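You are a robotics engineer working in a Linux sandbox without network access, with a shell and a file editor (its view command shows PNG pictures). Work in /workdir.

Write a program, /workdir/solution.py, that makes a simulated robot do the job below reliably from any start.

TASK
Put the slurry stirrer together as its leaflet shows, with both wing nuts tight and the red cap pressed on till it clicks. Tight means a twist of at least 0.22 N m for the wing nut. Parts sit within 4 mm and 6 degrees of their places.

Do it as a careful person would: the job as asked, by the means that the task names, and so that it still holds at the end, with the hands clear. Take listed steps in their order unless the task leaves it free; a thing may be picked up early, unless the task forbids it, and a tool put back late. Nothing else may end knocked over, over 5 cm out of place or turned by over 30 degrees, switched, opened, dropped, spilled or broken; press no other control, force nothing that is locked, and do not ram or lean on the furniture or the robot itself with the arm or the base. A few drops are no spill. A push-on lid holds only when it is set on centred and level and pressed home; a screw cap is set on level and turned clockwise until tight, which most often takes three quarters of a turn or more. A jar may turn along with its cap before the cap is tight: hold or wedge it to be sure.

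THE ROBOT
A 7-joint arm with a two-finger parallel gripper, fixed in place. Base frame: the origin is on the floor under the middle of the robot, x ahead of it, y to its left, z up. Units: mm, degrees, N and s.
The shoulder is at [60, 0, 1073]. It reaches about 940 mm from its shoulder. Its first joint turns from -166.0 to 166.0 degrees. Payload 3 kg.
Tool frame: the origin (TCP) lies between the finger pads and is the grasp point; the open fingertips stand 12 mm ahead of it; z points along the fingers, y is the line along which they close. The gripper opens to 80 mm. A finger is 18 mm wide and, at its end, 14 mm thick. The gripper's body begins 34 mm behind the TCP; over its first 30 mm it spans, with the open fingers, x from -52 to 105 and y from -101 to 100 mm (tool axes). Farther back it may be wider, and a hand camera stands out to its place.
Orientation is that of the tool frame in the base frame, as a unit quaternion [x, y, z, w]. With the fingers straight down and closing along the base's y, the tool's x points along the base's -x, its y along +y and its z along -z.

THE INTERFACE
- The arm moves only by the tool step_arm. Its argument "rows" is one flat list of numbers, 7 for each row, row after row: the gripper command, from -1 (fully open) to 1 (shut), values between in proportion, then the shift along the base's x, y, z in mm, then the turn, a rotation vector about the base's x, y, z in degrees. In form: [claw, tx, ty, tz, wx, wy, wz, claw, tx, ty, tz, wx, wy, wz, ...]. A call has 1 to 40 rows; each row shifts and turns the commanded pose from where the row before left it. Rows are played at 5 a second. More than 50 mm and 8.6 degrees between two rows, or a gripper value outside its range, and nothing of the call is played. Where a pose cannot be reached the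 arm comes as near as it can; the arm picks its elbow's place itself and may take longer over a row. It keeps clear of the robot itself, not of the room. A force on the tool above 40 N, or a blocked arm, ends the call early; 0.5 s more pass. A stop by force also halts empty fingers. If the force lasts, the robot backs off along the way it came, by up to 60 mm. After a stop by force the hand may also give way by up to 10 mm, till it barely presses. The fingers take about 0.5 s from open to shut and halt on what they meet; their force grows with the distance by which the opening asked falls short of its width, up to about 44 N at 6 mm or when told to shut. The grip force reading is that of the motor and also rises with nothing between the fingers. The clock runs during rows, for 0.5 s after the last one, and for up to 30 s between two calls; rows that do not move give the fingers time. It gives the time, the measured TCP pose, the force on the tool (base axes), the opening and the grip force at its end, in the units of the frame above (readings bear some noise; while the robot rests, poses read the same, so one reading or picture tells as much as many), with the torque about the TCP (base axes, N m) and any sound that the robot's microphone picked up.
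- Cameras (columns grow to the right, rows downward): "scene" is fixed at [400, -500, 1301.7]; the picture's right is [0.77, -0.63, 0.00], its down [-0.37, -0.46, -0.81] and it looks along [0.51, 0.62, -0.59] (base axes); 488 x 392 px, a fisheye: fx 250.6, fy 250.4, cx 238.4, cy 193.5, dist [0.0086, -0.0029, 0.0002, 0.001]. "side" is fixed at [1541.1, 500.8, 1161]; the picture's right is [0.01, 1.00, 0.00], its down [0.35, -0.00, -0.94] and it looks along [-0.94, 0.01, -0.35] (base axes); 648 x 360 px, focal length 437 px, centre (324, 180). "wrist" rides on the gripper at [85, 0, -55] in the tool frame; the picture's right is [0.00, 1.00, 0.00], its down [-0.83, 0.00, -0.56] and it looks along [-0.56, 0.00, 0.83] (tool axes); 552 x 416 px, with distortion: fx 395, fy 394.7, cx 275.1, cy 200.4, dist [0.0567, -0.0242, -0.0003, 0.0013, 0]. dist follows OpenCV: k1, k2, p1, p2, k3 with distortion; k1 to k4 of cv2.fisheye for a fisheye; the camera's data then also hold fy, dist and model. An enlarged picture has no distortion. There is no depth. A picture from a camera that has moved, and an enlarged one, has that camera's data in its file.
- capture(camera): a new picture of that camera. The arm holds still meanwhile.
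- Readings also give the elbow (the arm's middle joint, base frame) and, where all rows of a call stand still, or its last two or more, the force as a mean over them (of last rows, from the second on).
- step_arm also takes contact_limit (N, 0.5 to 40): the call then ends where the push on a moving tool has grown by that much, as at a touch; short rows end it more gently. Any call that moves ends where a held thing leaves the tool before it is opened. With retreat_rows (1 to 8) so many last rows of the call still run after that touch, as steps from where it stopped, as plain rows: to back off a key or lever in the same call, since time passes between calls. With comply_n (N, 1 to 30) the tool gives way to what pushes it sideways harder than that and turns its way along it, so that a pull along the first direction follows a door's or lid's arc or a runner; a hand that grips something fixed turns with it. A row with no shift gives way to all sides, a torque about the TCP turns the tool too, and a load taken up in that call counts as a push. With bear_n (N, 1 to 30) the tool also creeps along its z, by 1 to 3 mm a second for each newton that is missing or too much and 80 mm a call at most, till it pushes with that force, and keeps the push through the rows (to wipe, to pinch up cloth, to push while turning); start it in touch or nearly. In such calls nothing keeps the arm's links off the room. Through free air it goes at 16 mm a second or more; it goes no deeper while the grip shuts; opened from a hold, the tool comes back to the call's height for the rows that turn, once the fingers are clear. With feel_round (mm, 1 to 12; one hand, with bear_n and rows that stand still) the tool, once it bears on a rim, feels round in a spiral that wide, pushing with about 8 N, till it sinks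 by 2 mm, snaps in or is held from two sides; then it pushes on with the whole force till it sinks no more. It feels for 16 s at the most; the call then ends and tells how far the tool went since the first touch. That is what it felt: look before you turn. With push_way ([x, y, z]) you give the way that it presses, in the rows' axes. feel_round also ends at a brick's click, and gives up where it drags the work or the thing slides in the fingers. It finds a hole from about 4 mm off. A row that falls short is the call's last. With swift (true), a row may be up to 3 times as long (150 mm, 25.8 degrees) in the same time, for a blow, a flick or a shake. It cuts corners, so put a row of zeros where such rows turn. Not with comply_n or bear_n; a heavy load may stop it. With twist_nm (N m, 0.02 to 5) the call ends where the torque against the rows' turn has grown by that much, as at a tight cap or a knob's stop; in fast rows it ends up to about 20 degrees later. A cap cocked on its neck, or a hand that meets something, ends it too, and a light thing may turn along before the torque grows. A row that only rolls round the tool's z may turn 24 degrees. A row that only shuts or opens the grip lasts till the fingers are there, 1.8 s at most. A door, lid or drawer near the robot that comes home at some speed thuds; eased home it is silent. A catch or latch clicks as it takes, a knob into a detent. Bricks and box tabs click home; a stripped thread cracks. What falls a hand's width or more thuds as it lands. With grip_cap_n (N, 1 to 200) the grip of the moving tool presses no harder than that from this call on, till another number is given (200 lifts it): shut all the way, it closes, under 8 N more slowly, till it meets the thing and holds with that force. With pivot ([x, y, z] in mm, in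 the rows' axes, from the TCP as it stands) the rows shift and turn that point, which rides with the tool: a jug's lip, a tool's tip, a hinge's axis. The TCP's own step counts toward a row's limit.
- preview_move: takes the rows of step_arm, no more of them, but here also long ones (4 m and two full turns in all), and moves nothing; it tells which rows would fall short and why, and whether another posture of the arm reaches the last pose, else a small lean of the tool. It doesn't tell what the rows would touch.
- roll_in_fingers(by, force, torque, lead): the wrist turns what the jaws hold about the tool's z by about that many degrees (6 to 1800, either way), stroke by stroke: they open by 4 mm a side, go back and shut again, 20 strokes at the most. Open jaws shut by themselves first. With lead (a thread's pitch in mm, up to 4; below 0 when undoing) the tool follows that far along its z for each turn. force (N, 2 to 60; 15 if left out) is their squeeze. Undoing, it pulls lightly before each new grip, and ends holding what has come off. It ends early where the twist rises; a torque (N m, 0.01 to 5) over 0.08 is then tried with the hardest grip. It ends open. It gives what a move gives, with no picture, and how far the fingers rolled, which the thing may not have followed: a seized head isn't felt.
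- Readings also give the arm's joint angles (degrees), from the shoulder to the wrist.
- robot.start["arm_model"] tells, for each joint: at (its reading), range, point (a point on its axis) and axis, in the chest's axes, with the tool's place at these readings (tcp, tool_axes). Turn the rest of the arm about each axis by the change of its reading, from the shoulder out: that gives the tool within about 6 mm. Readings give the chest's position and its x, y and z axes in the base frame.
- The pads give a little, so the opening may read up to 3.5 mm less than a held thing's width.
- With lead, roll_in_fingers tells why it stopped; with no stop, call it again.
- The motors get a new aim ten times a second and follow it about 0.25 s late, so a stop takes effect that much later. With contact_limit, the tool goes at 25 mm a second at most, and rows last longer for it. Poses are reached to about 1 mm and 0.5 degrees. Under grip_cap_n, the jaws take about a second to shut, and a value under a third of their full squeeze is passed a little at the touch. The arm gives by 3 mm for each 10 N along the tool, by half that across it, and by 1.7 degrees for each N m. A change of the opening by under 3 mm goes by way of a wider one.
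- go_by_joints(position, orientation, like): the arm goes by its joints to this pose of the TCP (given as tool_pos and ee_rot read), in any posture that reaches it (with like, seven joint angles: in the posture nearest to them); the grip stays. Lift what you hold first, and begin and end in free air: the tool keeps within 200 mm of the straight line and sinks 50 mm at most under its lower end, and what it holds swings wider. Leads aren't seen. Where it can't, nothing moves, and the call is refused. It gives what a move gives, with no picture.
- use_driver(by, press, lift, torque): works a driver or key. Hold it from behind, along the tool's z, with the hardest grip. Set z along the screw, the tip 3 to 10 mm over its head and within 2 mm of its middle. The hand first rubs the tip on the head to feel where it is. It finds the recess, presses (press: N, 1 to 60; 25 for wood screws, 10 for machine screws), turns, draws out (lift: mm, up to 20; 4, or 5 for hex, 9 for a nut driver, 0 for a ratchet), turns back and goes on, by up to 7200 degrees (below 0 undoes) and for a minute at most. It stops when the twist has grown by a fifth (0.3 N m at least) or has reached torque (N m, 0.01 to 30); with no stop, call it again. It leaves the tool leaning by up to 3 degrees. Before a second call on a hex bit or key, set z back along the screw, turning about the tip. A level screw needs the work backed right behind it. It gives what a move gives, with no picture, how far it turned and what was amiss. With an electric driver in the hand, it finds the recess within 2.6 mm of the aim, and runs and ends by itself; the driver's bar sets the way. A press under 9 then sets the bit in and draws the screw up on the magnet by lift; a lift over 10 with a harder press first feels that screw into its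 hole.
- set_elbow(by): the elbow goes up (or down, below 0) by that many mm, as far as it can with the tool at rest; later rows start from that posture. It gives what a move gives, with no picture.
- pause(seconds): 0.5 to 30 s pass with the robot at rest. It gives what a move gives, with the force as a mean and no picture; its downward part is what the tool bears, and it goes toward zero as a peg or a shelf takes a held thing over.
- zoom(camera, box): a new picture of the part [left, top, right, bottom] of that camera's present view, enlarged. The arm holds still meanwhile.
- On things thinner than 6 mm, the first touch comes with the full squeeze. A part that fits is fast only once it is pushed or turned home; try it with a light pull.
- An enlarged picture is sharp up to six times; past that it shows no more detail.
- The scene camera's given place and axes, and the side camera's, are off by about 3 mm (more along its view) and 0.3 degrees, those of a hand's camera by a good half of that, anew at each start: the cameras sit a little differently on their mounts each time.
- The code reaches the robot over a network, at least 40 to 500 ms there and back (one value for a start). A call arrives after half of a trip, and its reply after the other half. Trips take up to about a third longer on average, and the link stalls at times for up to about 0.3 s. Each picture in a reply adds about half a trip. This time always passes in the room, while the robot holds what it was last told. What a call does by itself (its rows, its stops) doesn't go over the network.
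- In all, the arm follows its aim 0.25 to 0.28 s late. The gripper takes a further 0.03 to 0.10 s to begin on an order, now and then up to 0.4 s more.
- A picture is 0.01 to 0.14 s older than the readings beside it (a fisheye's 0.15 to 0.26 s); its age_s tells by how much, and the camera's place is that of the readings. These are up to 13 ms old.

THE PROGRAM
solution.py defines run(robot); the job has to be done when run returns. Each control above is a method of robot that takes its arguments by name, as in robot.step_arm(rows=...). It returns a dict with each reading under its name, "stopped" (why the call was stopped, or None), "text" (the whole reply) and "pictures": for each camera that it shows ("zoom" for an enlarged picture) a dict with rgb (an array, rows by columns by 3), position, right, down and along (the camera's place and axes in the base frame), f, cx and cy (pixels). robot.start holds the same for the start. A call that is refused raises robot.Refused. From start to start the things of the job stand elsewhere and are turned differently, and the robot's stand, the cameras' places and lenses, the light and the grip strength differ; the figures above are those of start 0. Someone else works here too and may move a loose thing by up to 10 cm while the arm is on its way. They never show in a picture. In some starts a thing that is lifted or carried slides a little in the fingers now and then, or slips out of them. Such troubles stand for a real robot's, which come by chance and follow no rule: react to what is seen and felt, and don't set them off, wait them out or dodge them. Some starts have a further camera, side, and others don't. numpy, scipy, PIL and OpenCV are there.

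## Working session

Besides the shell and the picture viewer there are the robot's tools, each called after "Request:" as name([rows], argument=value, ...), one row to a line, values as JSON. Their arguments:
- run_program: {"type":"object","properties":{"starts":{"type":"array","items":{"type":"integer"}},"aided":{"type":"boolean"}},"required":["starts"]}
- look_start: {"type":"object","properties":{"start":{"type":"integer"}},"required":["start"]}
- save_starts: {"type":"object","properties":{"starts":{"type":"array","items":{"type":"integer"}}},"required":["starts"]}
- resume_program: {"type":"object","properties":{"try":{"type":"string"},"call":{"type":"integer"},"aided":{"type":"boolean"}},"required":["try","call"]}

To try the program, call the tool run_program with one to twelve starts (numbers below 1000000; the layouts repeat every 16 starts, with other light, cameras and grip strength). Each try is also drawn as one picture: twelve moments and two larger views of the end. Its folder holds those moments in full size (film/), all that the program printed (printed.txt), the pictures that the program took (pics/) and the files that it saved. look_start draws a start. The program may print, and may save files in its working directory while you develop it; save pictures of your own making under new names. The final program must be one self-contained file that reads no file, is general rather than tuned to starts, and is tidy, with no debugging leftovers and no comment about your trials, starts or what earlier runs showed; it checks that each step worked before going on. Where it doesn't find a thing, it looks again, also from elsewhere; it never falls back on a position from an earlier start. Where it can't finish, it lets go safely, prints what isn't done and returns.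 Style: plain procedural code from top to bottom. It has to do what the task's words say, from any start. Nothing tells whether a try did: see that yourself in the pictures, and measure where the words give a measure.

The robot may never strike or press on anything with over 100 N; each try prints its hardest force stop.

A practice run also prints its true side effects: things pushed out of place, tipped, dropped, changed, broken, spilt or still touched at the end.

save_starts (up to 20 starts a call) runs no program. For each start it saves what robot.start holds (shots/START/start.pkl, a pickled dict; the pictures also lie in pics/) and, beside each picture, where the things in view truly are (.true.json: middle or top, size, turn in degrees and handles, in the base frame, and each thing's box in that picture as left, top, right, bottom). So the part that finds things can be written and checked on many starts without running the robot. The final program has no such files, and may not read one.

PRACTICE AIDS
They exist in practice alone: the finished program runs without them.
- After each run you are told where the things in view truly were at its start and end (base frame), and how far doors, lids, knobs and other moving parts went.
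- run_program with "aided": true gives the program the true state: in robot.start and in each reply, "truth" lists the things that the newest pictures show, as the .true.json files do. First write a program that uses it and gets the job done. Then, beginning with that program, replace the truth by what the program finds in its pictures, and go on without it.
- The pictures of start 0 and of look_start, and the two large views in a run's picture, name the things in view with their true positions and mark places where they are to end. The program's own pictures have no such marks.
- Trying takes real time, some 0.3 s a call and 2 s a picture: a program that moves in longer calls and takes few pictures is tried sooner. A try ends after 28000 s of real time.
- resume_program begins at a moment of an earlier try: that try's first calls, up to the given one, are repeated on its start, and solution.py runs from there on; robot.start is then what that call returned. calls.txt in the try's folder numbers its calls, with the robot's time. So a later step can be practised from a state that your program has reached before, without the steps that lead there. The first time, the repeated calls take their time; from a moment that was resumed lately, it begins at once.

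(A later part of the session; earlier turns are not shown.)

```bash
cd /workdir && cat dev/p1_geom.py dev/p2_kit.py
```

```text
import contextlib
import functools
import itertools

import cv2
import numpy as np
from scipy.spatial import ConvexHull, cKDTree
from scipy.spatial.transform import Rotation

STATE = {}
STILL, NEUTRAL = np.zeros(6), np.ones(3)
UP = np.array([0.0, 0.0, 1.0])
SHOULDER = np.array([60.0, 0.0, 1073.0])


class Trouble(Exception):
    """A step went wrong and has to be begun again."""


# ---------------------------------------------------------------- frames (4 x 4 matrices, mm and degrees)


def shift(x=0.0, y=0.0, z=0.0):
    frame = np.eye(4)
    frame[:3, 3] = x, y, z
    return frame


def turn(x=0.0, y=0.0, z=0.0):
    """The turn by a rotation vector."""
    frame = np.eye(4)
    frame[:3, :3] = cv2.Rodrigues(np.radians([x, y, z]))[0]
    return frame


def nudge(six):
    return shift(*six[:3]) @ turn(*six[3:6])


def inv(frame):
    back = np.eye(4)
    back[:3, :3] = frame[:3, :3].T
    back[:3, 3] = -frame[:3, 3] @ frame[:3, :3]
    return back


def apply(frame, points):
    return np.asarray(points, float) @ frame[:3, :3].T + frame[:3, 3]


def unit(vectors):
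    return vectors / (np.linalg.norm(vectors, axis=-1, keepdims=True) + 1e-12)


def rotvec(frame):
    return Rotation.from_matrix(frame[:3, :3]).as_rotvec(degrees=True)


def angle(a, b):
    return float(np.degrees(np.arccos(np.clip(unit(np.asarray(a, float)) @ unit(np.asarray(b, float)), -1, 1))))


def swing(a, b):
    """The shortest turn that takes direction a to direction b."""
    return turn(*unit(np.cross(a, b) + [1e-9, 0, 0]) * angle(a, b))


def bearing(vector):
    return float(np.degrees(np.arctan2(vector[1], vector[0])))


def wrap(degrees, period=360):
    return (degrees + period / 2) % period - period / 2


# ---------------------------------------------------------------- shapes: a solid is a stack of closed rings of points


def lathe(profile, x=0.0, sides=32):
    """A round solid about a vertical axis at x; the profile lists (radius, height), going up on the outside."""
    a = np.arange(sides) * 2 * np.pi / sides
    return np.array([np.c_[x + r * np.cos(a), r * np.sin(a), np.full(sides, z)] for r, z in profile])


def prism(corners, low, high):
    """An upright prism over a convex outline, given counter-clockwise."""
    rim = np.array(corners, float)
    middle = np.tile(rim.mean(0), (len(rim), 1))
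    return np.array([np.c_[ring, np.full(len(rim), z)] for ring, z in
                     ((middle, low), (rim, low), (rim, high), (middle, high))])


def block(x0, x1, y0, y1, z0, z1):
    return prism([(x0, y0), (x1, y0), (x1, y1), (x0, y1)], z0, z1)


def fin(corners, thickness, heading):
    """An upright plate whose outline is given as (radius, height)."""
    return apply(turn(z=heading) @ turn(x=90), prism(corners, -thickness / 2, thickness / 2))


def surface(solids, spacing):
    """Points all over the solids, no more than spacing apart."""
    def between_rows(a, b):
        return np.linspace(a, b, 2 + int(np.linalg.norm(b - a, axis=-1).max() / spacing))
    points = [between_rows(ring, np.roll(ring, -1, 0)).reshape(-1, 3)
              for rings in solids for low, high in zip(rings, rings[1:]) for ring in between_rows(low, high)]
    points = np.concatenate(points)
    return points[np.sort(np.unique(np.round(points / (0.6 * spacing)), axis=0, return_index=True)[1])]


def build(solids, spacing=2):
    """A shape: the solids' surface points and faces, and their edges with the normals of the faces on either side."""
    faces, edges = [], []
    for rings in solids:
        after = np.roll(rings, -1, 1)
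        normals = unit(np.cross(after[1:] - rings[:-1], rings[1:] - after[:-1]))
        faces.append(np.stack([rings[:-1], after[:-1], after[1:], rings[1:], normals], 2).reshape(-1, 5, 3))
        padded = np.concatenate([-normals[:1], normals, -normals[-1:]])
        edges.append(np.stack([rings, after, padded[:-1], padded[1:]], 2).reshape(-1, 4, 3))
        edges.append(np.stack([rings[:-1], rings[1:], np.roll(normals, 1, 1), normals], 2).reshape(-1, 4, 3))
    faces, edges = np.concatenate(faces), np.concatenate(edges)
    bend = (edges[:, 2] * edges[:, 3]).sum(1)
    real = (bend < 0.99999) & (np.linalg.norm(edges[:, 0] - edges[:, 1], axis=1) > 1e-6)
    return {'solids': solids, 'points': surface(solids, spacing), 'faces': faces, 'edges': edges[real],
            'crease': bend[real] < 0.9}


# ---------------------------------------------------------------- the kit; each part's origin is under its axis

POST_X, PLATE_TOP, POST_TOP, STUD_TOP = 102.0, 10.1, 97.0, 120.0

STAND = build([block(-120, 120, -72, 72, 0, PLATE_TOP),
               lathe([(67.4, PLATE_TOP), (67.4, 16.7), (61, 16.7), (61, PLATE_TOP)], sides=48)]
              + [lathe([(9, PLATE_TOP), (9, POST_TOP), (3.9, POST_TOP), (3.9, 117), (3, STUD_TOP), (0, STUD_TOP)], x)
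                 for x in (-POST_X, POST_X)])
BOWL = build([lathe([(0, 0), (56, 0), (77.3, 72.3), (74.7, 72.6), (53.5, 3.5), (0, 3.5)], sides=48),
              lathe([(3.8, 3.5), (3.8, 55), (1.6, 58), (0, 58)], sides=16)])
PADDLE = build([lathe([(0, 0), (9.5, 0), (9.5, 60), (6, 66), (6, 98.5), (0, 98.5)]),
                block(-3.8, 3.8, -3.8, 3.8, 98.5, 114.8), lathe([(3, 114.8), (3, 121), (1.8, 123), (0, 123)], sides=20)]
               + [fin([(8, 0), (45.8, 0), (52.8, 28.2), (40, 36), (8, 36)], 3.9, a) for a in (0, 90, 180, 270)])
BAR = build([block(-120, 120, -19, 19, 0, 14)]
            + [lathe([(r, 14), (r - 1, 13)], x, 24) for x, r in ((-POST_X, 5), (0, 7.6), (POST_X, 5))])
NUT = build([lathe([(4.4, 0), (9, 0), (9, 13), (4.4, 13), (4.4, 0)])]
            + [fin([(7, 2.3), (16, 6), (21, 15.6), (21, 23), (17.2, 25.6), (11, 24.1), (7.4, 12)], 4.9, a)
               for a in (0, 180)])
CRANK = build([block(-10.9, 10.9, -10.9, 10.9, 0, 15.5), block(10.9, 64, -8, 8, 0, 5.6),
               lathe([(6.6, 5.6), (9.5, 33.3), (8.5, 42.6), (4.7, 46), (0, 46)], 55),
               apply(turn(z=45), lathe([(7, 15.5), (5.8, 14.5)], sides=4))])
HUB, KNOB = build(CRANK['solids'][:1]), build(CRANK['solids'][2:3])
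CAP = build([lathe([(0, 9), (3.2, 9), (3.2, 0), (11, 0), (11, 15), (7, 18), (0, 18)])])

ANY = range(0, 360, 15)


def level(*headings):
    return [turn(z=heading)[:3, 0] for heading in headings]


# colour: hue and its leeway, least and most saturation; share: how much of the part has it, at the least
# thinnest: the narrowest patch of that colour that counts
# heights: how far over the board it may lie
# entry: the side of the stand, counted from its front, from which it is brought in
# rests: which of the part's directions may point up as it lies about, and after how many degrees it looks the same
# holds: the middle of the contact, how far ahead of the TCP that is, the lines along which the jaws may close,
#        the width there, how far the jaws may be askew, and what speaks against this hold
# seat: the part it goes on, the tip that guides it (in that part's frame), how far its base ends below that tip,
#       and its headings there
KIT = {
    'stand': dict(model=STAND, colour=(150, 30, 0.3, 1), share=0.2, thinnest=8, rests=[(UP, 180)]),
    'bowl': dict(model=BOWL, colour=(241, 18, 0.45, 1), share=0.5, thinnest=9, entry=0,
                 rests=[(UP, 1), ((0.35, 0, 1), 360), ((0.8, 0, 1), 360), ((1, 0, 0.29), 360)],
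                 holds=[((0, 0, 52), 0, level(*ANY[:12]), 7.6, 0, 0)],
                 seat=('stand', (0, 0, 16.7), 4.9, ANY)),
    'paddle': dict(model=PADDLE, colour=(328, 22, 0.4, 1), share=0.25, thinnest=2, entry=0,
                   rests=[(UP, 90), ((0.5, 0.5, 1), 360), ((1, 1, 0.5), 360), ((1, 1, -0.52), 360)],
                   holds=[((0, 0, 91), 3, level(*ANY[:12]), 12, 0, 0), ((0, 0, 50), 0, level(*ANY[:12]), 19, 0, 20)],
                   seat=('bowl', (0, 0, 58), 54.5, (0, 90, 180, 270))),
    'bar': dict(model=BAR, colour=(23, 11, 0.3, 0.68), share=0.45, thinnest=9, heights=(0, 90),
                rests=[(UP, 180), ((0, 0.35, 1), 360), ((0.4, 0, 1), 360), ((0, 1, 0), 180)],
                holds=[((x, 0, 7), 7, level(90), 38, 10, abs(x) / 4) for x in (0, -35, 35, -70, 70, -90, 90)]
                + [((x, 0, 7), 7, [UP], 14, 10, 40) for x in (-60, 60)],
                seat=('stand', (0, 0, 138.5), 41.5, (0, 180))),
    'first nut': dict(model=NUT, colour=(44, 22, 0.5, 1), share=0.15, thinnest=2, entry=-90,
                      rests=[(UP, 180), ((0.3, 1, 0), 360), ((-0.3, 1, 0), 360), ((0, 0.9, -0.5), 360), (-UP, 180)],
                      holds=[((0, 0, 19), 2, level(0), 42, 20, 0), ((0, 0, 13), 2, level(0), 42, 20, 12),
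                             ((0, 0, 19), 2, level(-15, 15), 42, 0, 20), ((0, 0, 11.5), 2, [UP], 23, 0, 40),
                             ((0, 0, 6.5), 17, [UP], 13, 0, 40)]
                      + [((x, 0, 19), 7, level(90), 5, 20, 35) for x in (-17, 17)]
                      + [((0, 0, 8), 7, level(90 + a), 18, 20, 8 + abs(a) / 2) for a in range(-45, 46, 15)],
                      seat=('stand', (-POST_X, 0, STUD_TOP), 2, ANY)),
    'crank': dict(model=CRANK, colour=(0, 180, 0, 0.22), share=0.3, thinnest=5,
                  rests=[(up, 360) for up in (UP, (-0.1, 1, 0), (-0.1, -1, 0), (0.45, 0, -0.9), (-1, 0, 0), (1, 0, 0))],
                  holds=[((0, 0, 8), 6, level(90), 21.8, 10, 0), ((0, 0, 12), 8, level(0), 21.8, 0, 15),
                         ((55, 0, 33), 3, level(*ANY[:12]), 19, 0, 40)],
                  seat=('paddle', (0, 0, 123), 24.5, (0,))),
    'cap': dict(model=CAP, colour=(0, 8, 0.42, 1), share=0.4, thinnest=5, rests=[(UP, 1), (-UP, 1), ((0, 1, 0), 360)],
                holds=[((0, 0, 9), 7, level(*ANY[:12]), 22, 10, 0)],
                seat=('paddle', (0, 0, 123), 7.5, ANY)),
}
KIT['second nut'] = dict(KIT['first nut'], entry=90, seat=('stand', (POST_X, 0, STUD_TOP), 2, ANY))
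ORDER = ('bowl', 'paddle', 'bar', 'first nut', 'second nut', 'crank', 'cap')
```

```bash
cd /workdir && cat dev/p6_plan.py
```

```text
# ---------------------------------------------------------------- choosing holds and places

SPARE, DOUBTS = 14, (0, 3, 6, 9, 12)


def burden(tool, width, maps):
    """What speaks against a pose of the hand with its jaws that far open: infinite if it cannot be had."""
    hand = body(tool)
    if strain(tool) > 0.97 or hand[:, 2].min() < STATE['floor'] + 3:
        return np.inf
    room, finger_room = clearance(hand, maps), clearance(apply(tool, fingers(round(width))['points']), maps)
    if not room or not finger_room:
        return np.inf
    return 120 / room + 30 / finger_room + 30 * strain(tool)


def pinches(name):
    """Holds of last resort, across a part's middle along any level line that the jaws can span."""
    points, found = KIT[name]['model']['points'], []
    for line in level(*ANY[:12]) @ STATE['poses'][name][:3, :3]:
        along = (points - points.mean(0)) @ line
        if np.ptp(along) < 55:
            found.append((points.mean(0) + line * (along.min() + along.max()) / 2, 6, [line], np.ptp(along), 0, 120))
    return found


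def holds(name, maps):
    """The ways to take a part as it lies, the best first: (cost, the part's pose in the hand, width)."""
    pose = STATE['poses'][name]
    points = apply(pose, KIT[name]['model']['points'])
    own, found = relief(points, (2,)), []
    for point, ahead, lines, width, askew, cost in KIT[name]['holds'] + pinches(name):
        tips = fingers(round(width + SPARE))['points']
        for line, side, lean in itertools.product(lines, (1, -1), np.arange(-180, 180, 7.5)):
            square = pose @ shift(*point) @ swing([0, 1, 0], side * line) @ turn(y=lean)
            if square[2, 2] > -0.6:
                continue
            slope = np.degrees(np.arcsin(square[2, 1]))
            for ease in {0} | ({min(askew, abs(slope)) * share for share in (0.5, 1)} if abs(slope) > 6 else {0}):
                axis = square[:3, :3].T @ unit(np.cross(UP, square[:3, 1]))
                tool = square @ turn(*axis * ease * np.sign(slope)) @ shift(z=-ahead)
                ends = apply(tool, tips)
                ground = np.where(STATE['board'][cells(ends)] > 0, STATE['floor'], points[:, 2].min())
                lift = max(0, (ground + 1.5 - ends[:, 2]).max())
                tool = shift(z=lift) @ tool
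                if lift < 8 and clearance(apply(tool, np.concatenate([tips, PALM])), own):
                    again = sum(angle(tool[:3, 0], old[:3, 0]) + angle(tool[:3, 2], old[:3, 2]) < 25
                                for old in STATE['failed'])
                    total = cost + burden(tool, width + SPARE, maps) + 0.3 * angle(tool[:3, 2], -UP) + 0.3 * ease
                    found.append((total + lift + 40 * again, inv(tool) @ pose, width))
    return sorted((hold for hold in found if hold[0] < np.inf), key=lambda hold: hold[0])


def seat_of(name, heading=0, base=None):
    """The pose in which a part is to be let go; base is the pose of the part that it goes on."""
    under, tip, depth, _ = KIT[name]['seat']
    base = STATE['poses'][under] if base is None else base
    return shift(*(apply(base, tip) - depth * UP)) @ turn(z=bearing(base[:3, 0]) + heading)


def best_seat(name, grip, width, maps):
    """The cost of putting a part on with this grip, and the best heading for it."""
    lean = angle(grip[:3, 2], -UP)
    options = [(np.inf, 0)]
    if lean < (9 if 'nut' in name else 26):
        for heading in KIT[name]['seat'][3]:
            tools = [seat_of(name, heading - a) @ inv(grip) for a in (range(0, 181, 45) if 'nut' in name else [0])]
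            if 'nut' not in name or 75 < roll(tools[0]) <= 105:
                cost = max(burden(tool, width + SPARE, maps) for tool in tools)
                options.append((cost + 0.3 * lean + 0.01 * abs(roll(tools[0])), heading))
    return min(options)


def free_spots(maps):
    """The spots on the board with the most room round them, and how much that is."""
    room = CELL * cv2.distanceTransform(np.uint8(maps[2] < STATE['floor']), cv2.DIST_L2, 5)
    room, spots = np.float32(np.minimum(room, STATE['board'] + 10) * (STATE['board'] > 25)), []
    room = np.minimum(room, 0.5 * room + cv2.GaussianBlur(room, (0, 0), 60 / CELL))
    while len(spots) < 8 and room.max() > 30:
        row, column = np.unravel_index(room.argmax(), room.shape)
        spots.append((middles([row, column]), room.max()))
        cv2.circle(room, (int(column), int(row)), round(70 / CELL), 0, -1)
    return spots


@functools.cache
def tumbles(name):
    """Directions of a part that may point up as it is let go, and for each how badly it then comes to rest."""
    points = KIT[name]['model']['points']
    corners = points[ConvexHull(points).vertices] - points.mean(0)
    tilts = np.radians(np.arange(8, 180, 8))
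    ups = starts = np.r_[[UP], lathe(zip(np.sin(tilts), np.cos(tilts)), sides=24).reshape(-1, 3)]
    for _ in range(150):
        lowest = corners[(ups @ corners.T).argmin(1)]
        ups = unit(ups + 0.02 * unit(lowest - ups * (lowest * ups).sum(1, keepdims=True)))
    tilt, fall = np.degrees(np.arccos(np.clip([ups[:, 2], (ups * starts).sum(1)], -1, 1)))
    near = starts @ starts.T > 0.97
    return starts, 1.5 * near @ tilt / near.sum(1) + 0.8 * fall


def rests_for(name, grip, width):
    """The few best poses, over the origin, in which a part can be let go from a grip; each with its cost."""
    model, tips, found = KIT[name]['model'], apply(inv(grip), fingers(round(width + SPARE))['points']), []
    ups, costs = tumbles(name)
    leans = np.degrees(np.arccos(np.clip(-ups @ grip[2, :3], -1, 1)))
    drops = np.maximum((ups @ model['points'][::5].T).min(1) - (ups @ tips.T).min(1), 0)
    costs = costs + 0.3 * leans + 5 * drops + sum(30 * (ups @ up > 0.95) for up in STATE['tried'])
    for index in np.argsort(costs):
        if leans[index] < 54 and drops[index] < 8 and all(pose[2, :3] @ ups[index] < 0.97 for _, pose in found):
            found.append((costs[index], laid(model, ups[index])))
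            if len(found) == 5:
                break
    return found


def best_rest(name, grip, width, maps):
    """The cost of setting a part down with this grip so that it ends as upright as can be, and the pose for that."""
    best, spots = (np.inf, None), free_spots(maps)
    picked = STATE['tool'] if STATE['held'] else STATE['taken'] @ inv(grip)
    for rest_cost, pose in rests_for(name, grip, width):
        for (spot, _), heading in itertools.product(spots, range(0, 360, 30)) if rest_cost < best[0] else ():
            goal = shift(*spot) @ turn(z=heading) @ pose
            points = apply(goal, KIT[name]['model']['points'][::9])
            way = np.linalg.norm((spot - picked[:3, 3])[:2]) + abs(attitude(goal @ inv(grip))[2] - attitude(picked)[2])
            cost = rest_cost + 0.04 * way
            if pose[2, 2] < 0.5:
                cost += 0.2 * angle(goal[:2, 2], (SHOULDER - spot)[:2])
            room = cost < best[0] and STATE['board'][cells(points)].min() > 8 and clearance(points, maps)
            if room:
                cost += 400 / room + burden(goal @ inv(grip), width + SPARE, maps)
                best = min(best, (cost, goal), key=lambda option: option[0])
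    return best


def plans(name, maps):
    """Holds with which a part can be put on or else be set down better, the best first: (cost, grip, width, goal)."""
    options = []
    for cost, grip, width in holds(name, maps):
        onward, heading = best_seat(name, grip, width, maps)
        goal = seat_of(name, heading)
        if onward == np.inf and sum(option[0] < cost + 60 for option in options) < 4:
            onward, goal = best_rest(name, grip, width, maps)
            onward += 30
        if onward < np.inf:
            options.append((cost + onward, grip, width, goal))
        if sum(option[0] < cost + 8 for option in options) > 8:
            break
    return sorted(options, key=lambda option: option[0])[:15]


def choose_hold(name):
    """The part's pose in the hand and its width there, for the best hold that the arm reaches.

    Edges are mapped a little too wide, so where room is short the nearest clutter is taken to be that much farther.
    """
    pose = STATE['poses'][name]
    STATE['taken'] = pose
    offsets = (STATE['clutter'] - pose[:3, 3]) * [1, 1, 0]
    away = unit(offsets[np.linalg.norm(offsets, axis=1) < 90].sum(0))
    options = []
    unwind()
    for doubt in DOUBTS:
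        options += [(cost + 12 * doubt, *plan) for cost, *plan in plans(name, obstacles(name, doubt * away))]
        options.sort(key=lambda option: option[0])
        while options and (options[0][0] < 150 + 12 * doubt or doubt == DOUBTS[-1]):
            total = options[0][0]  # DEV
            _, grip, width, goal = options.pop(0)
            if in_reach(pose @ inv(grip), goal @ inv(grip)):
                print(name, 'hold', width, inv(grip)[:3, 3].round(), 'cost', total, 'doubt', doubt, 'pick', attitude(pose @ inv(grip)).round(), 'place', attitude(goal @ inv(grip)).round(), 'at', apply(inv(STATE['poses']['stand']), goal[:3, 3]).round(), 'tilt', round(angle(goal[:3, 2], UP)))  # DEV
                STATE['goal'] = goal  # DEV
                return grip, width
    raise Trouble('there is no room to take hold of it')
```

```bash
cd /workdir && cat dev/p7_job.py
```

```text
# ---------------------------------------------------------------- taking, carrying and putting on

PITCH, TIGHT, BAR_TOP = 1.25, 0.33, 111.0
SEARCH = [np.zeros(3)] + [apply(turn(z=a), [r, 0, 0]) for r in (1.6, 3.2) for a in (0, 180, 60, 240, 120, 300)]


def track(name, starts, views, spread, axes=np.eye(4), slid=()):
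    """Finds a part near the first of some poses; if it isn't clearly there, then near the others too.

    The poses in slid are only tried where the picture makes them likely.
    """
    model = KIT[name]['model']
    first = refine(model, starts[0], views, spread, [name], axes)
    if first[1] > 0.52:
        return first
    others = starts[1:] + slide_to_match(name, model, [*starts, *slid], views[0])[:4]
    best = max((refine(model, start, views, spread, [name], axes) for start in others), default=first,
               key=lambda item: item[1])
    return best if best[1] > first[1] + 0.04 else first


def check_grip():
    """Measures how the held part sits in the fingers; tells how far its axis has moved there."""
    name, grip = STATE['held'], STATE['grip']
    view = look(apply(STATE['tool'] @ grip, KIT[name]['model']['points']), 6)
    slips = [shift(z=down) for down in (0, 5, 10, 16, 22, 28)]
    slips += [shift(z=5) @ turn(*change) @ shift(z=-5) for sign in (1, -1) for change in sign * np.array(
        [(0, a, 0) for a in (4, 8, 12, 18, 25)] + [(12, 0, 0), (0, 0, 12)])]
    pose, score = track(name, [view['tool'] @ slip @ grip for slip in slips], [view], (3, 2, 3, 3, 8, 5), view['tool'])
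    print(name, 'in hand', difference(inv(view['tool']) @ pose, grip), 'score', score)  # DEV
    if score < 0.25:
        raise Trouble('it does not sit in the fingers as it should')
    STATE['grip'] = inv(view['tool']) @ pose
    return np.linalg.norm(apply(STATE['grip'] - grip, [0 * UP, 50 * UP]), axis=1).max()


def last_look(name):
    """Measures a part once more before it is grasped."""
    pose = STATE['poses'][name]
    seen, score = track(name, [pose], [look(apply(pose, KIT[name]['model']['points']))], (5, 5, 1, 2, 2, 5))
    print(name, 'before the grasp', difference(seen, pose), 'score', score)  # DEV
    if score < 0.3 or np.abs(difference(seen, pose)).max() > 8:
        raise Trouble('it is no longer where it was')
    STATE['poses'][name] = seen


def reach_for(name, grip, width):
    """Brings the open jaws round a part, after a last look from just above, or from aside if it is hidden there."""
    pose = STATE['poses'][name]
    middle, above = apply(pose, KIT[name]['model']['points'].mean(0)), shift(z=55) @ pose @ inv(grip)
    aside = screened(middle, above @ MOUNT, relief(STATE['clutter'])) and go_and_face(middle, 220)
    if aside:
        last_look(name)
    STATE['failed'].append(pose @ inv(grip))
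    jaws(width + SPARE)
    travel(above)
    if not aside:
        last_look(name)
    tool = turn(z=difference(STATE['poses'][name], pose)[5]) @ above
    tool[:3, 3] = apply(STATE['poses'][name], inv(grip)[:3, 3])
    settle(shift(z=55) @ tool, 0.8)
    if np.abs(difference(shift(z=55) @ tool, STATE['tool'])).max() > 3:
        print('   off by', difference(shift(z=55) @ tool, STATE['tool']), STATE['reply']['joint angles'])  # DEV
        raise Trouble('the arm does not reach it this way')
    lower_to(tool, 5, 8)
    print(name, 'reached, off by', difference(STATE['tool'], tool), STATE['reply']['ft_force'])  # DEV


def lift():
    """Lifts the held part; a small one is carried on, as low as it can be, to an open spot of the board."""
    maps, start, options = obstacles(), shift(z=30) @ STATE['tool'], []
    for spot, room in free_spots(maps) if radius_of(KIT[STATE['held']]['model']) < 60 else []:
        there = turn(z=wrap(bearing(spot - SHOULDER) - bearing(start[:3, 3] - SHOULDER))) @ start
        there[:2, 3] = spot[:2]
        if strain(there) < max(0.7, strain(start)):
            ends = crossing([there], maps)
            way, aside = np.linalg.norm((there - start)[:2, 3]), abs(apply(inv(STATE['poses']['stand']), spot)[1])
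            options.append((ends[0][2, 3] + 0.1 * way + 0.4 * aside - 1.5 * room, ends))
    move(*min(options, key=lambda option: option[0], default=(0, [start]))[1])


def take(name):
    """Picks a part up, closing on it gently at first."""
    grip, width = choose_hold(name)
    reach_for(name, grip, width)
    tips = apply(STATE['tool'], fingers(round(width))['points'])
    lowest = apply(STATE['poses'][name], KIT[name]['model']['points'])[:, 2].min()
    if tips[:, 2].min() < lowest + 2.2 and not STATE['reply']['stopped']:
        feel_to(shift(z=-4) @ STATE['tool'], 2)
    reading = jaws(squeeze=14)
    print(name, 'grasp width', reading, 'of', width, 'force', STATE['reply']['gripper_force'], STATE['reply']['ft_force'])  # DEV
    if reading > width - 5:
        reading = jaws()
    if not EMPTY < reading < width + 4:
        raise Trouble('the fingers did not close on it')
    STATE['failed'].pop()
    grip = inv(STATE['tool']) @ STATE['poses'].pop(name)
    if abs(grip[1, 2]) < 0.5:
        grip = shift(z=5) @ swing(grip[:3, 2], grip[:3, 2] * [1, 0, 1]) @ shift(z=-5) @ grip
    STATE.update(held=name, grip=grip)
    if reading < width - 5:
        raise Trouble('it turned as the fingers closed')
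    lift()
    print(name, 'lifted', STATE['reply']['grip_width'], STATE['reply']['gripper_force'], 'to', apply(inv(STATE['poses']['stand']), STATE['tool'][:3, 3]).round())  # DEV
    if not screened(STATE['tool'][:3, 3], STATE['tool'] @ MOUNT, relief(STATE['clutter'])):
        check_grip()


def let_go():
    """Opens the jaws a little and lifts the hand clear."""
    name, STATE['held'] = STATE['held'], None
    if name:
        STATE['poses'][name] = STATE['tool'] @ STATE['grip']
    jaws(STATE['reply']['grip_width'] + SPARE)
    move(shift(z=60) @ STATE['tool'])


def set_down():
    """Stands the held part on a free, flat spot, or else back where it was taken from."""
    name, grip = STATE['held'], STATE['grip']
    cost, goal = best_rest(name, grip, STATE['reply']['grip_width'], obstacles())
    tool = (STATE['taken'] if goal is None else goal) @ inv(grip)
    if angle((tool @ grip)[:3, 2], UP) > 20:
        STATE['tried'].append((tool @ grip)[2, :3])
    travel(shift(z=30) @ tool)
    feel_to(shift(z=-20) @ tool, 3)
    print(name, 'set down; cost', cost, 'up', (tool @ grip)[2, :3], 'lowest', apply(STATE['tool'] @ grip, KIT[name]['model']['points'])[:, 2].min() - STATE['floor'])  # DEV
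    let_go()


def approach(name, goal):
    """Turns the held part like its goal and carries it round the stirrer, low, to the side from which it goes in."""
    stand = STATE['poses']['stand']
    start, end = (apply(inv(stand), pose[:3, 3]) for pose in (STATE['tool'], goal))
    first = wrap(bearing(start) + 90)
    last = KIT[name].get('entry', first)
    arc = np.linspace((np.linalg.norm(start[:2]), first), (140, last), 1 + int(np.ceil(abs(last - first) / 30)))
    places = [apply(turn(z=heading), [0, -radius, start[2]]) for radius, heading in arc]
    route = [pose for pose in (shift(*stand[:3, :3] @ (place - end)) @ goal for place in places) if strain(pose) < 0.7]
    if route and np.linalg.norm((start - end)[:2]) > 60:
        move(*crossing(route, obstacles()))


def aim(name):
    """Hovers over a part's seat and measures the grip and, if it is in sight, the seat.

    Gives the hand's pose for the seated part.
    """
    under, tip, depth, _ = KIT[name]['seat']
    model, base = KIT[under]['model'], STATE['poses'][under]
    for _ in range(3):
        cost, heading = best_seat(name, STATE['grip'], STATE['reply']['grip_width'], obstacles())
        if cost == np.inf:
            break
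        hover = shift(z=depth + 25) @ seat_of(name, heading) @ inv(STATE['grip'])
        approach(name, hover)
        travel(hover)
        if check_grip() > 3:
            continue
        view = look(apply(base, model['points'] if name in ORDER[:3] else [tip, np.subtract(tip, 25 * UP)]), 15)
        count = len(visible_edges(model, inv(camera_of(view)) @ base, view, 5, screens_of(view, [under]))[0])  # DEV
        if len(visible_edges(model, inv(camera_of(view)) @ base, view, 5, screens_of(view, [under]))[0]) > 70:
            seen, score = refine(model, base, [view], (2, 2, 0.3, 0.1, 0.1, 1), [under], first_reach=40)
            print(name, 'base', under, difference(seat_of(name, heading, seen), seat_of(name, heading)), count, 'score', score)  # DEV
            if score < 0.2:
                raise Trouble(f'the {under} is no longer where it was')
            base = seen
        return seat_of(name, heading, base) @ inv(STATE['grip'])
    raise Trouble('it has shifted in the fingers')


def insert(name):
    """Lowers the held part on to its seat, feeling round for the way in where it catches, and centres it in its play."""
    depth = KIT[name]['seat'][2]
    for _ in range(2):
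        tool = aim(name)
        settle(shift(z=depth + 6) @ tool, 0.3)
        for offset in SEARCH:
            goal = shift(*offset) @ tool
            if offset.any():
                move(shift(z=STATE['tool'][2, 3] + 3 - goal[2, 3]) @ goal)
            short = feel_to(shift(z=-7) @ goal) - 7
            print(name, 'insert', offset[:2], 'short', short, 'off', difference(STATE['tool'], tool), STATE['reply']['ft_force'])  # DEV
            if not STATE['reply']['stopped'] or short < -4:
                break
            if short < (5 if depth > 20 else 3):
                play([[*(apply(STATE['poses']['stand'], PLACES[name]) - seat_of(name)[:3, 3])[:2], 0, 0, 0, 0]])
                return
        move(shift(z=depth + 20 + tool[2, 3] - STATE['tool'][2, 3]) @ STATE['tool'])
    raise Trouble('it does not go on')


def start_thread():
    """Turns the held nut half round on its stud, and tries with a light pull whether the thread holds."""
    pivot = (STATE['tool'] @ STATE['grip'] - STATE['tool'])[:3, 3]
    play([[0, 0, -1.5, 0, 0, 0]])
    print('thread push', STATE['reply']['ft_force'])  # DEV
    play([[0, 0, -PITCH / 48, 0, 0, -7.5]] * 24, pivot=[float(number) for number in pivot], twist_nm=0.25)
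    print('thread turned', STATE['reply']['ft_force'], STATE['reply']['ft_torque'])  # DEV
    play([[0, 0, 2, 0, 0, 0]] * 2)
    pull = note(STATE['robot'].pause(seconds=1))['mean force'][2]
    print('thread pull', pull, STATE['reply']['text'].replace('\n', ' | '))  # DEV
    if pull > -1.5:
        raise Trouble('the thread did not catch')
    play([[0, 0, -2.5, 0, 0, 0]])


def tighten():
    """Turns the held nut on by small steps; tells whether it came to resist steadily with more than is asked for."""
    torques = []
    while len(torques) < 28 and roll(STATE['tool']) > -140 and sum(torques[-4:]) < 4 * TIGHT:
        torques.append(play([[0, 0, 0, 0, 0, -3], STILL, STILL])['ft_torque'][2])
    print('   tighten', np.array(torques), STATE['reply']['grip_width'], STATE['reply']['ft_force'])  # DEV
    return sum(torques[-4:]) >= 4 * TIGHT


def run_down(name):
    """Screws a started nut down by half turns until it is tight, holding its hub so that the pads drive its wings."""
    nut = STATE['poses'][name]
    nut = STATE['poses'][name] = shift(*nut[:3, 3]) @ turn(z=bearing(nut[:3, 0]))
    over = STATE['floor'] + BAR_TOP + 17 - nut[2, 3]
    grips = [inv(turn(z=heading) @ shift(z=over) @ DOWN) for heading in (0, 180)]
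    reach_for(name, min(grips, key=lambda grip: abs(roll(nut @ inv(grip)) - 50)), 42)
    for _ in range(18):
        if not 14 < jaws() < 22:
            raise Trouble('the fingers lost the nut')
        rows = int(np.ceil((roll(STATE['tool']) + 90) / 22.5))
        stopped = play([[0, 0, 0, 0, 0, -(roll(STATE['tool']) + 90) / rows]] * rows, twist_nm=0.13)['stopped']
        print('stroke w', STATE['reply']['grip_width'], apply(inv(STATE['poses']['stand']), STATE['tool'][:3, 3]), STATE['reply']['ft_force'], STATE['reply']['ft_torque'])  # DEV
        if stopped and tighten():
            STATE['poses'][name] = STATE['tool'] @ shift(z=17) @ DOWN @ turn(z=35)
            return
        jaws(42 + SPARE)
        if roll(STATE['tool']) < -30:
            play([[0, 0, 0, 0, 0, 22.5]] * 8)
    raise Trouble('it does not get tight')


def press_cap():
    """Presses the held cap down until it has clicked."""
    pushed = 0
    while 'snap' not in STATE['heard'] and 'click' not in STATE['heard']:
        if pushed > 20 or STATE['reply']['ft_force'][2] > 28:
            play([[0, 0, pushed, 0, 0, 0]])
            raise Trouble('it did not click')
        pushed += 1.5
        play([[0, 0, -1.5, 0, 0, 0], STILL])
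    play([[0, 0, -2, 0, 0, 0], STILL])
    print('cap pressed', pushed, STATE['reply']['ft_force'])  # DEV
    play([[0, 0, pushed + 2, 0, 0, 0]])


# ---------------------------------------------------------------- checking, and the job as a whole

PLACES = {'bowl': (0, 0, 11.8), 'paddle': (0, 0, 15.5), 'bar': (0, 0, POST_TOP), 'first nut': (-POST_X, 0, BAR_TOP),
          'second nut': (POST_X, 0, BAR_TOP), 'crank': (0, 0, 113.5), 'cap': (0, 0, 129.5)}


def in_place(name, higher=0):
    """Whether a part sits where the leaflet has it, or up to so much higher."""
    if name not in STATE['poses']:
        return False
    pose = inv(STATE['poses']['stand']) @ STATE['poses'][name]
    offset = pose[:3, 3] - PLACES[name]
    return np.linalg.norm(offset - np.clip(offset[2], 0, higher) * UP) < 3.5 and angle(pose[:3, 2], UP) < 5.5


def inspect(name):
    """Looks over the stirrer from two sides and measures its parts anew, the named one too if it is on its seat."""
    stand, views, near = STATE['poses']['stand'], [], []
    pose = STATE['poses'].setdefault(name, seat_of(name))
    for side in (1, -1):
        other = camera_of(views[0])[:3, 2] if views else None
        if go_and_face(apply(stand, 70 * UP), 320, stand[:3, :3] @ [0.35 * side, 0.6, -1], other=other):
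            views.append(look(apply(stand, STAND['points']), 20))
            near.append(look(apply(pose, KIT[name]['model']['points']), 15))
    seen, score = refine(STAND, stand, views, (5, 5, 0.1, 0.01, 0.01, 3), ['stand'])
    print('stand', difference(seen, stand), 'score', score)  # DEV
    if score < 0.3:
        del STATE['poses'][name]
        find_stand()
        raise Trouble('the stand has moved')
    put_stand(seen)
    for part in STATE['seats']:
        found, score = refine(KIT[part]['model'], STATE['poses'][part], views, (2, 2, 0.5, 1, 1, 3), [part])
        print('   ', part, difference(found, STATE['poses'][part]), 'score', score)  # DEV
        if score > 0.3:
            STATE['poses'][part], STATE['seats'][part] = found, inv(seen) @ found
    rises = (0, 3.5, 7) if 'nut' in name else (0,)
    starts = [pose] + [shift(*apply(seen, PLACES[name] + rise * UP) - pose[:3, 3]) @ pose for rise in rises]
    turned = [start @ turn(z=heading) for start in starts for heading in range(10, 360, 10)]
    pose, score = track(name, starts, near, (3, 3, 3, 4, 4, 6), slid=turned)
    print(name, 'inspected at', apply(inv(seen), pose[:3, 3]), 'tilt', angle(pose[:3, 2], UP), 'yaw', bearing((inv(seen) @ pose)[:3, 0]), 'score', score)  # DEV
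    STATE['poses'][name] = pose
    if score < 0.36:
        del STATE['poses'][name]


def put_on(name):
    """Does the next thing that a part needs; tells whether it is then in its place, and fast if it has to be."""
    if name not in STATE['poses']:
        survey([name])
    if name not in STATE['poses']:
        raise Trouble('it is nowhere to be seen')
    if 'nut' in name and in_place(name, 9):
        run_down(name)
        let_go()
        inspect(name)
        return in_place(name) and STATE['poses'][name][2, 3] < STATE['floor'] + BAR_TOP + 2
    if name != 'cap' and in_place(name):
        return True
    take(name)
    if best_seat(name, STATE['grip'], STATE['reply']['grip_width'], obstacles())[0] == np.inf:
        set_down()
        find(name, [apply(STATE['poses'].pop(name), KIT[name]['model']['points']).mean(0)])
        return False
    STATE['heard'] = ''
    insert(name)
    if 'nut' in name:
        start_thread()
    if name == 'cap':
        press_cap()
    let_go()
    inspect(name)
    return 'nut' not in name and in_place(name)


def free_hand():
    """Sets down what the hand holds, unless that is stuck fast, and lifts the hand clear."""
    if STATE['held'] and feel_to(shift(z=45) @ STATE['tool'], 6) > -5:
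        set_down()
    else:
        let_go()


def persist(step, what):
    """Repeats a step until it tells that it worked; the step learns whether the last try ended in trouble."""
    troubles, troubled = [], False
    for _ in range(20):
        try:
            if step(troubled):
                return
            troubled = False
        except (Trouble, STATE['robot'].Refused) as trouble:
            print(f'The {what}: {trouble}.')
            troubles, troubled = [*troubles, str(trouble)], True
            if troubles[-4:] == [str(trouble)] * 4:
                break
    raise Trouble(f'the {what} could not be dealt with')


def get_ready(_):
    find_stand()
    calibrate()
    survey(ORDER)
    return True


def fit_part(name, troubled):
    if troubled:
        free_hand()
        STATE['poses'].pop(name, None)
        inspect(name)
    if not put_on(name):
        return False
    seat = inv(STATE['poses']['stand']) @ STATE['poses'][name]
    yaw = bearing(seat[:3, 0])
    STATE['seats'][name] = seat @ turn(z={'bowl': -yaw, 'paddle': wrap(yaw, 90) - yaw}.get(name, 0))
    put_stand(STATE['poses']['stand'])
    STATE.update(failed=[], tried=[])
    print('DONE', name)  # DEV
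    return True


def run(robot):
    STATE.update(robot=robot, mount=MOUNT, bias=np.zeros(6), gains=NEUTRAL, claw=-1.0, held=None, poses={}, seats={},
                 clutter=np.zeros((0, 3)), floor=TABLE_GUESS, board=np.zeros((CELLS, CELLS)), failed=[], tried=[],
                 heard='', overrun=0)
    note(robot.start)
    try:
        persist(get_ready, 'stand')
        for name in ORDER:
            persist(functools.partial(fit_part, name), name)
    except Trouble as trouble:
        print(f'Stopping: {trouble}.')
        for release in (free_hand, let_go):
            with contextlib.suppress(Trouble, robot.Refused):
                release()
    missing = [name for name in ORDER if name not in STATE['seats'] or not in_place(name)]
    print('Not done: ' + ', '.join(missing) if missing else 'The stirrer is put together.')
```

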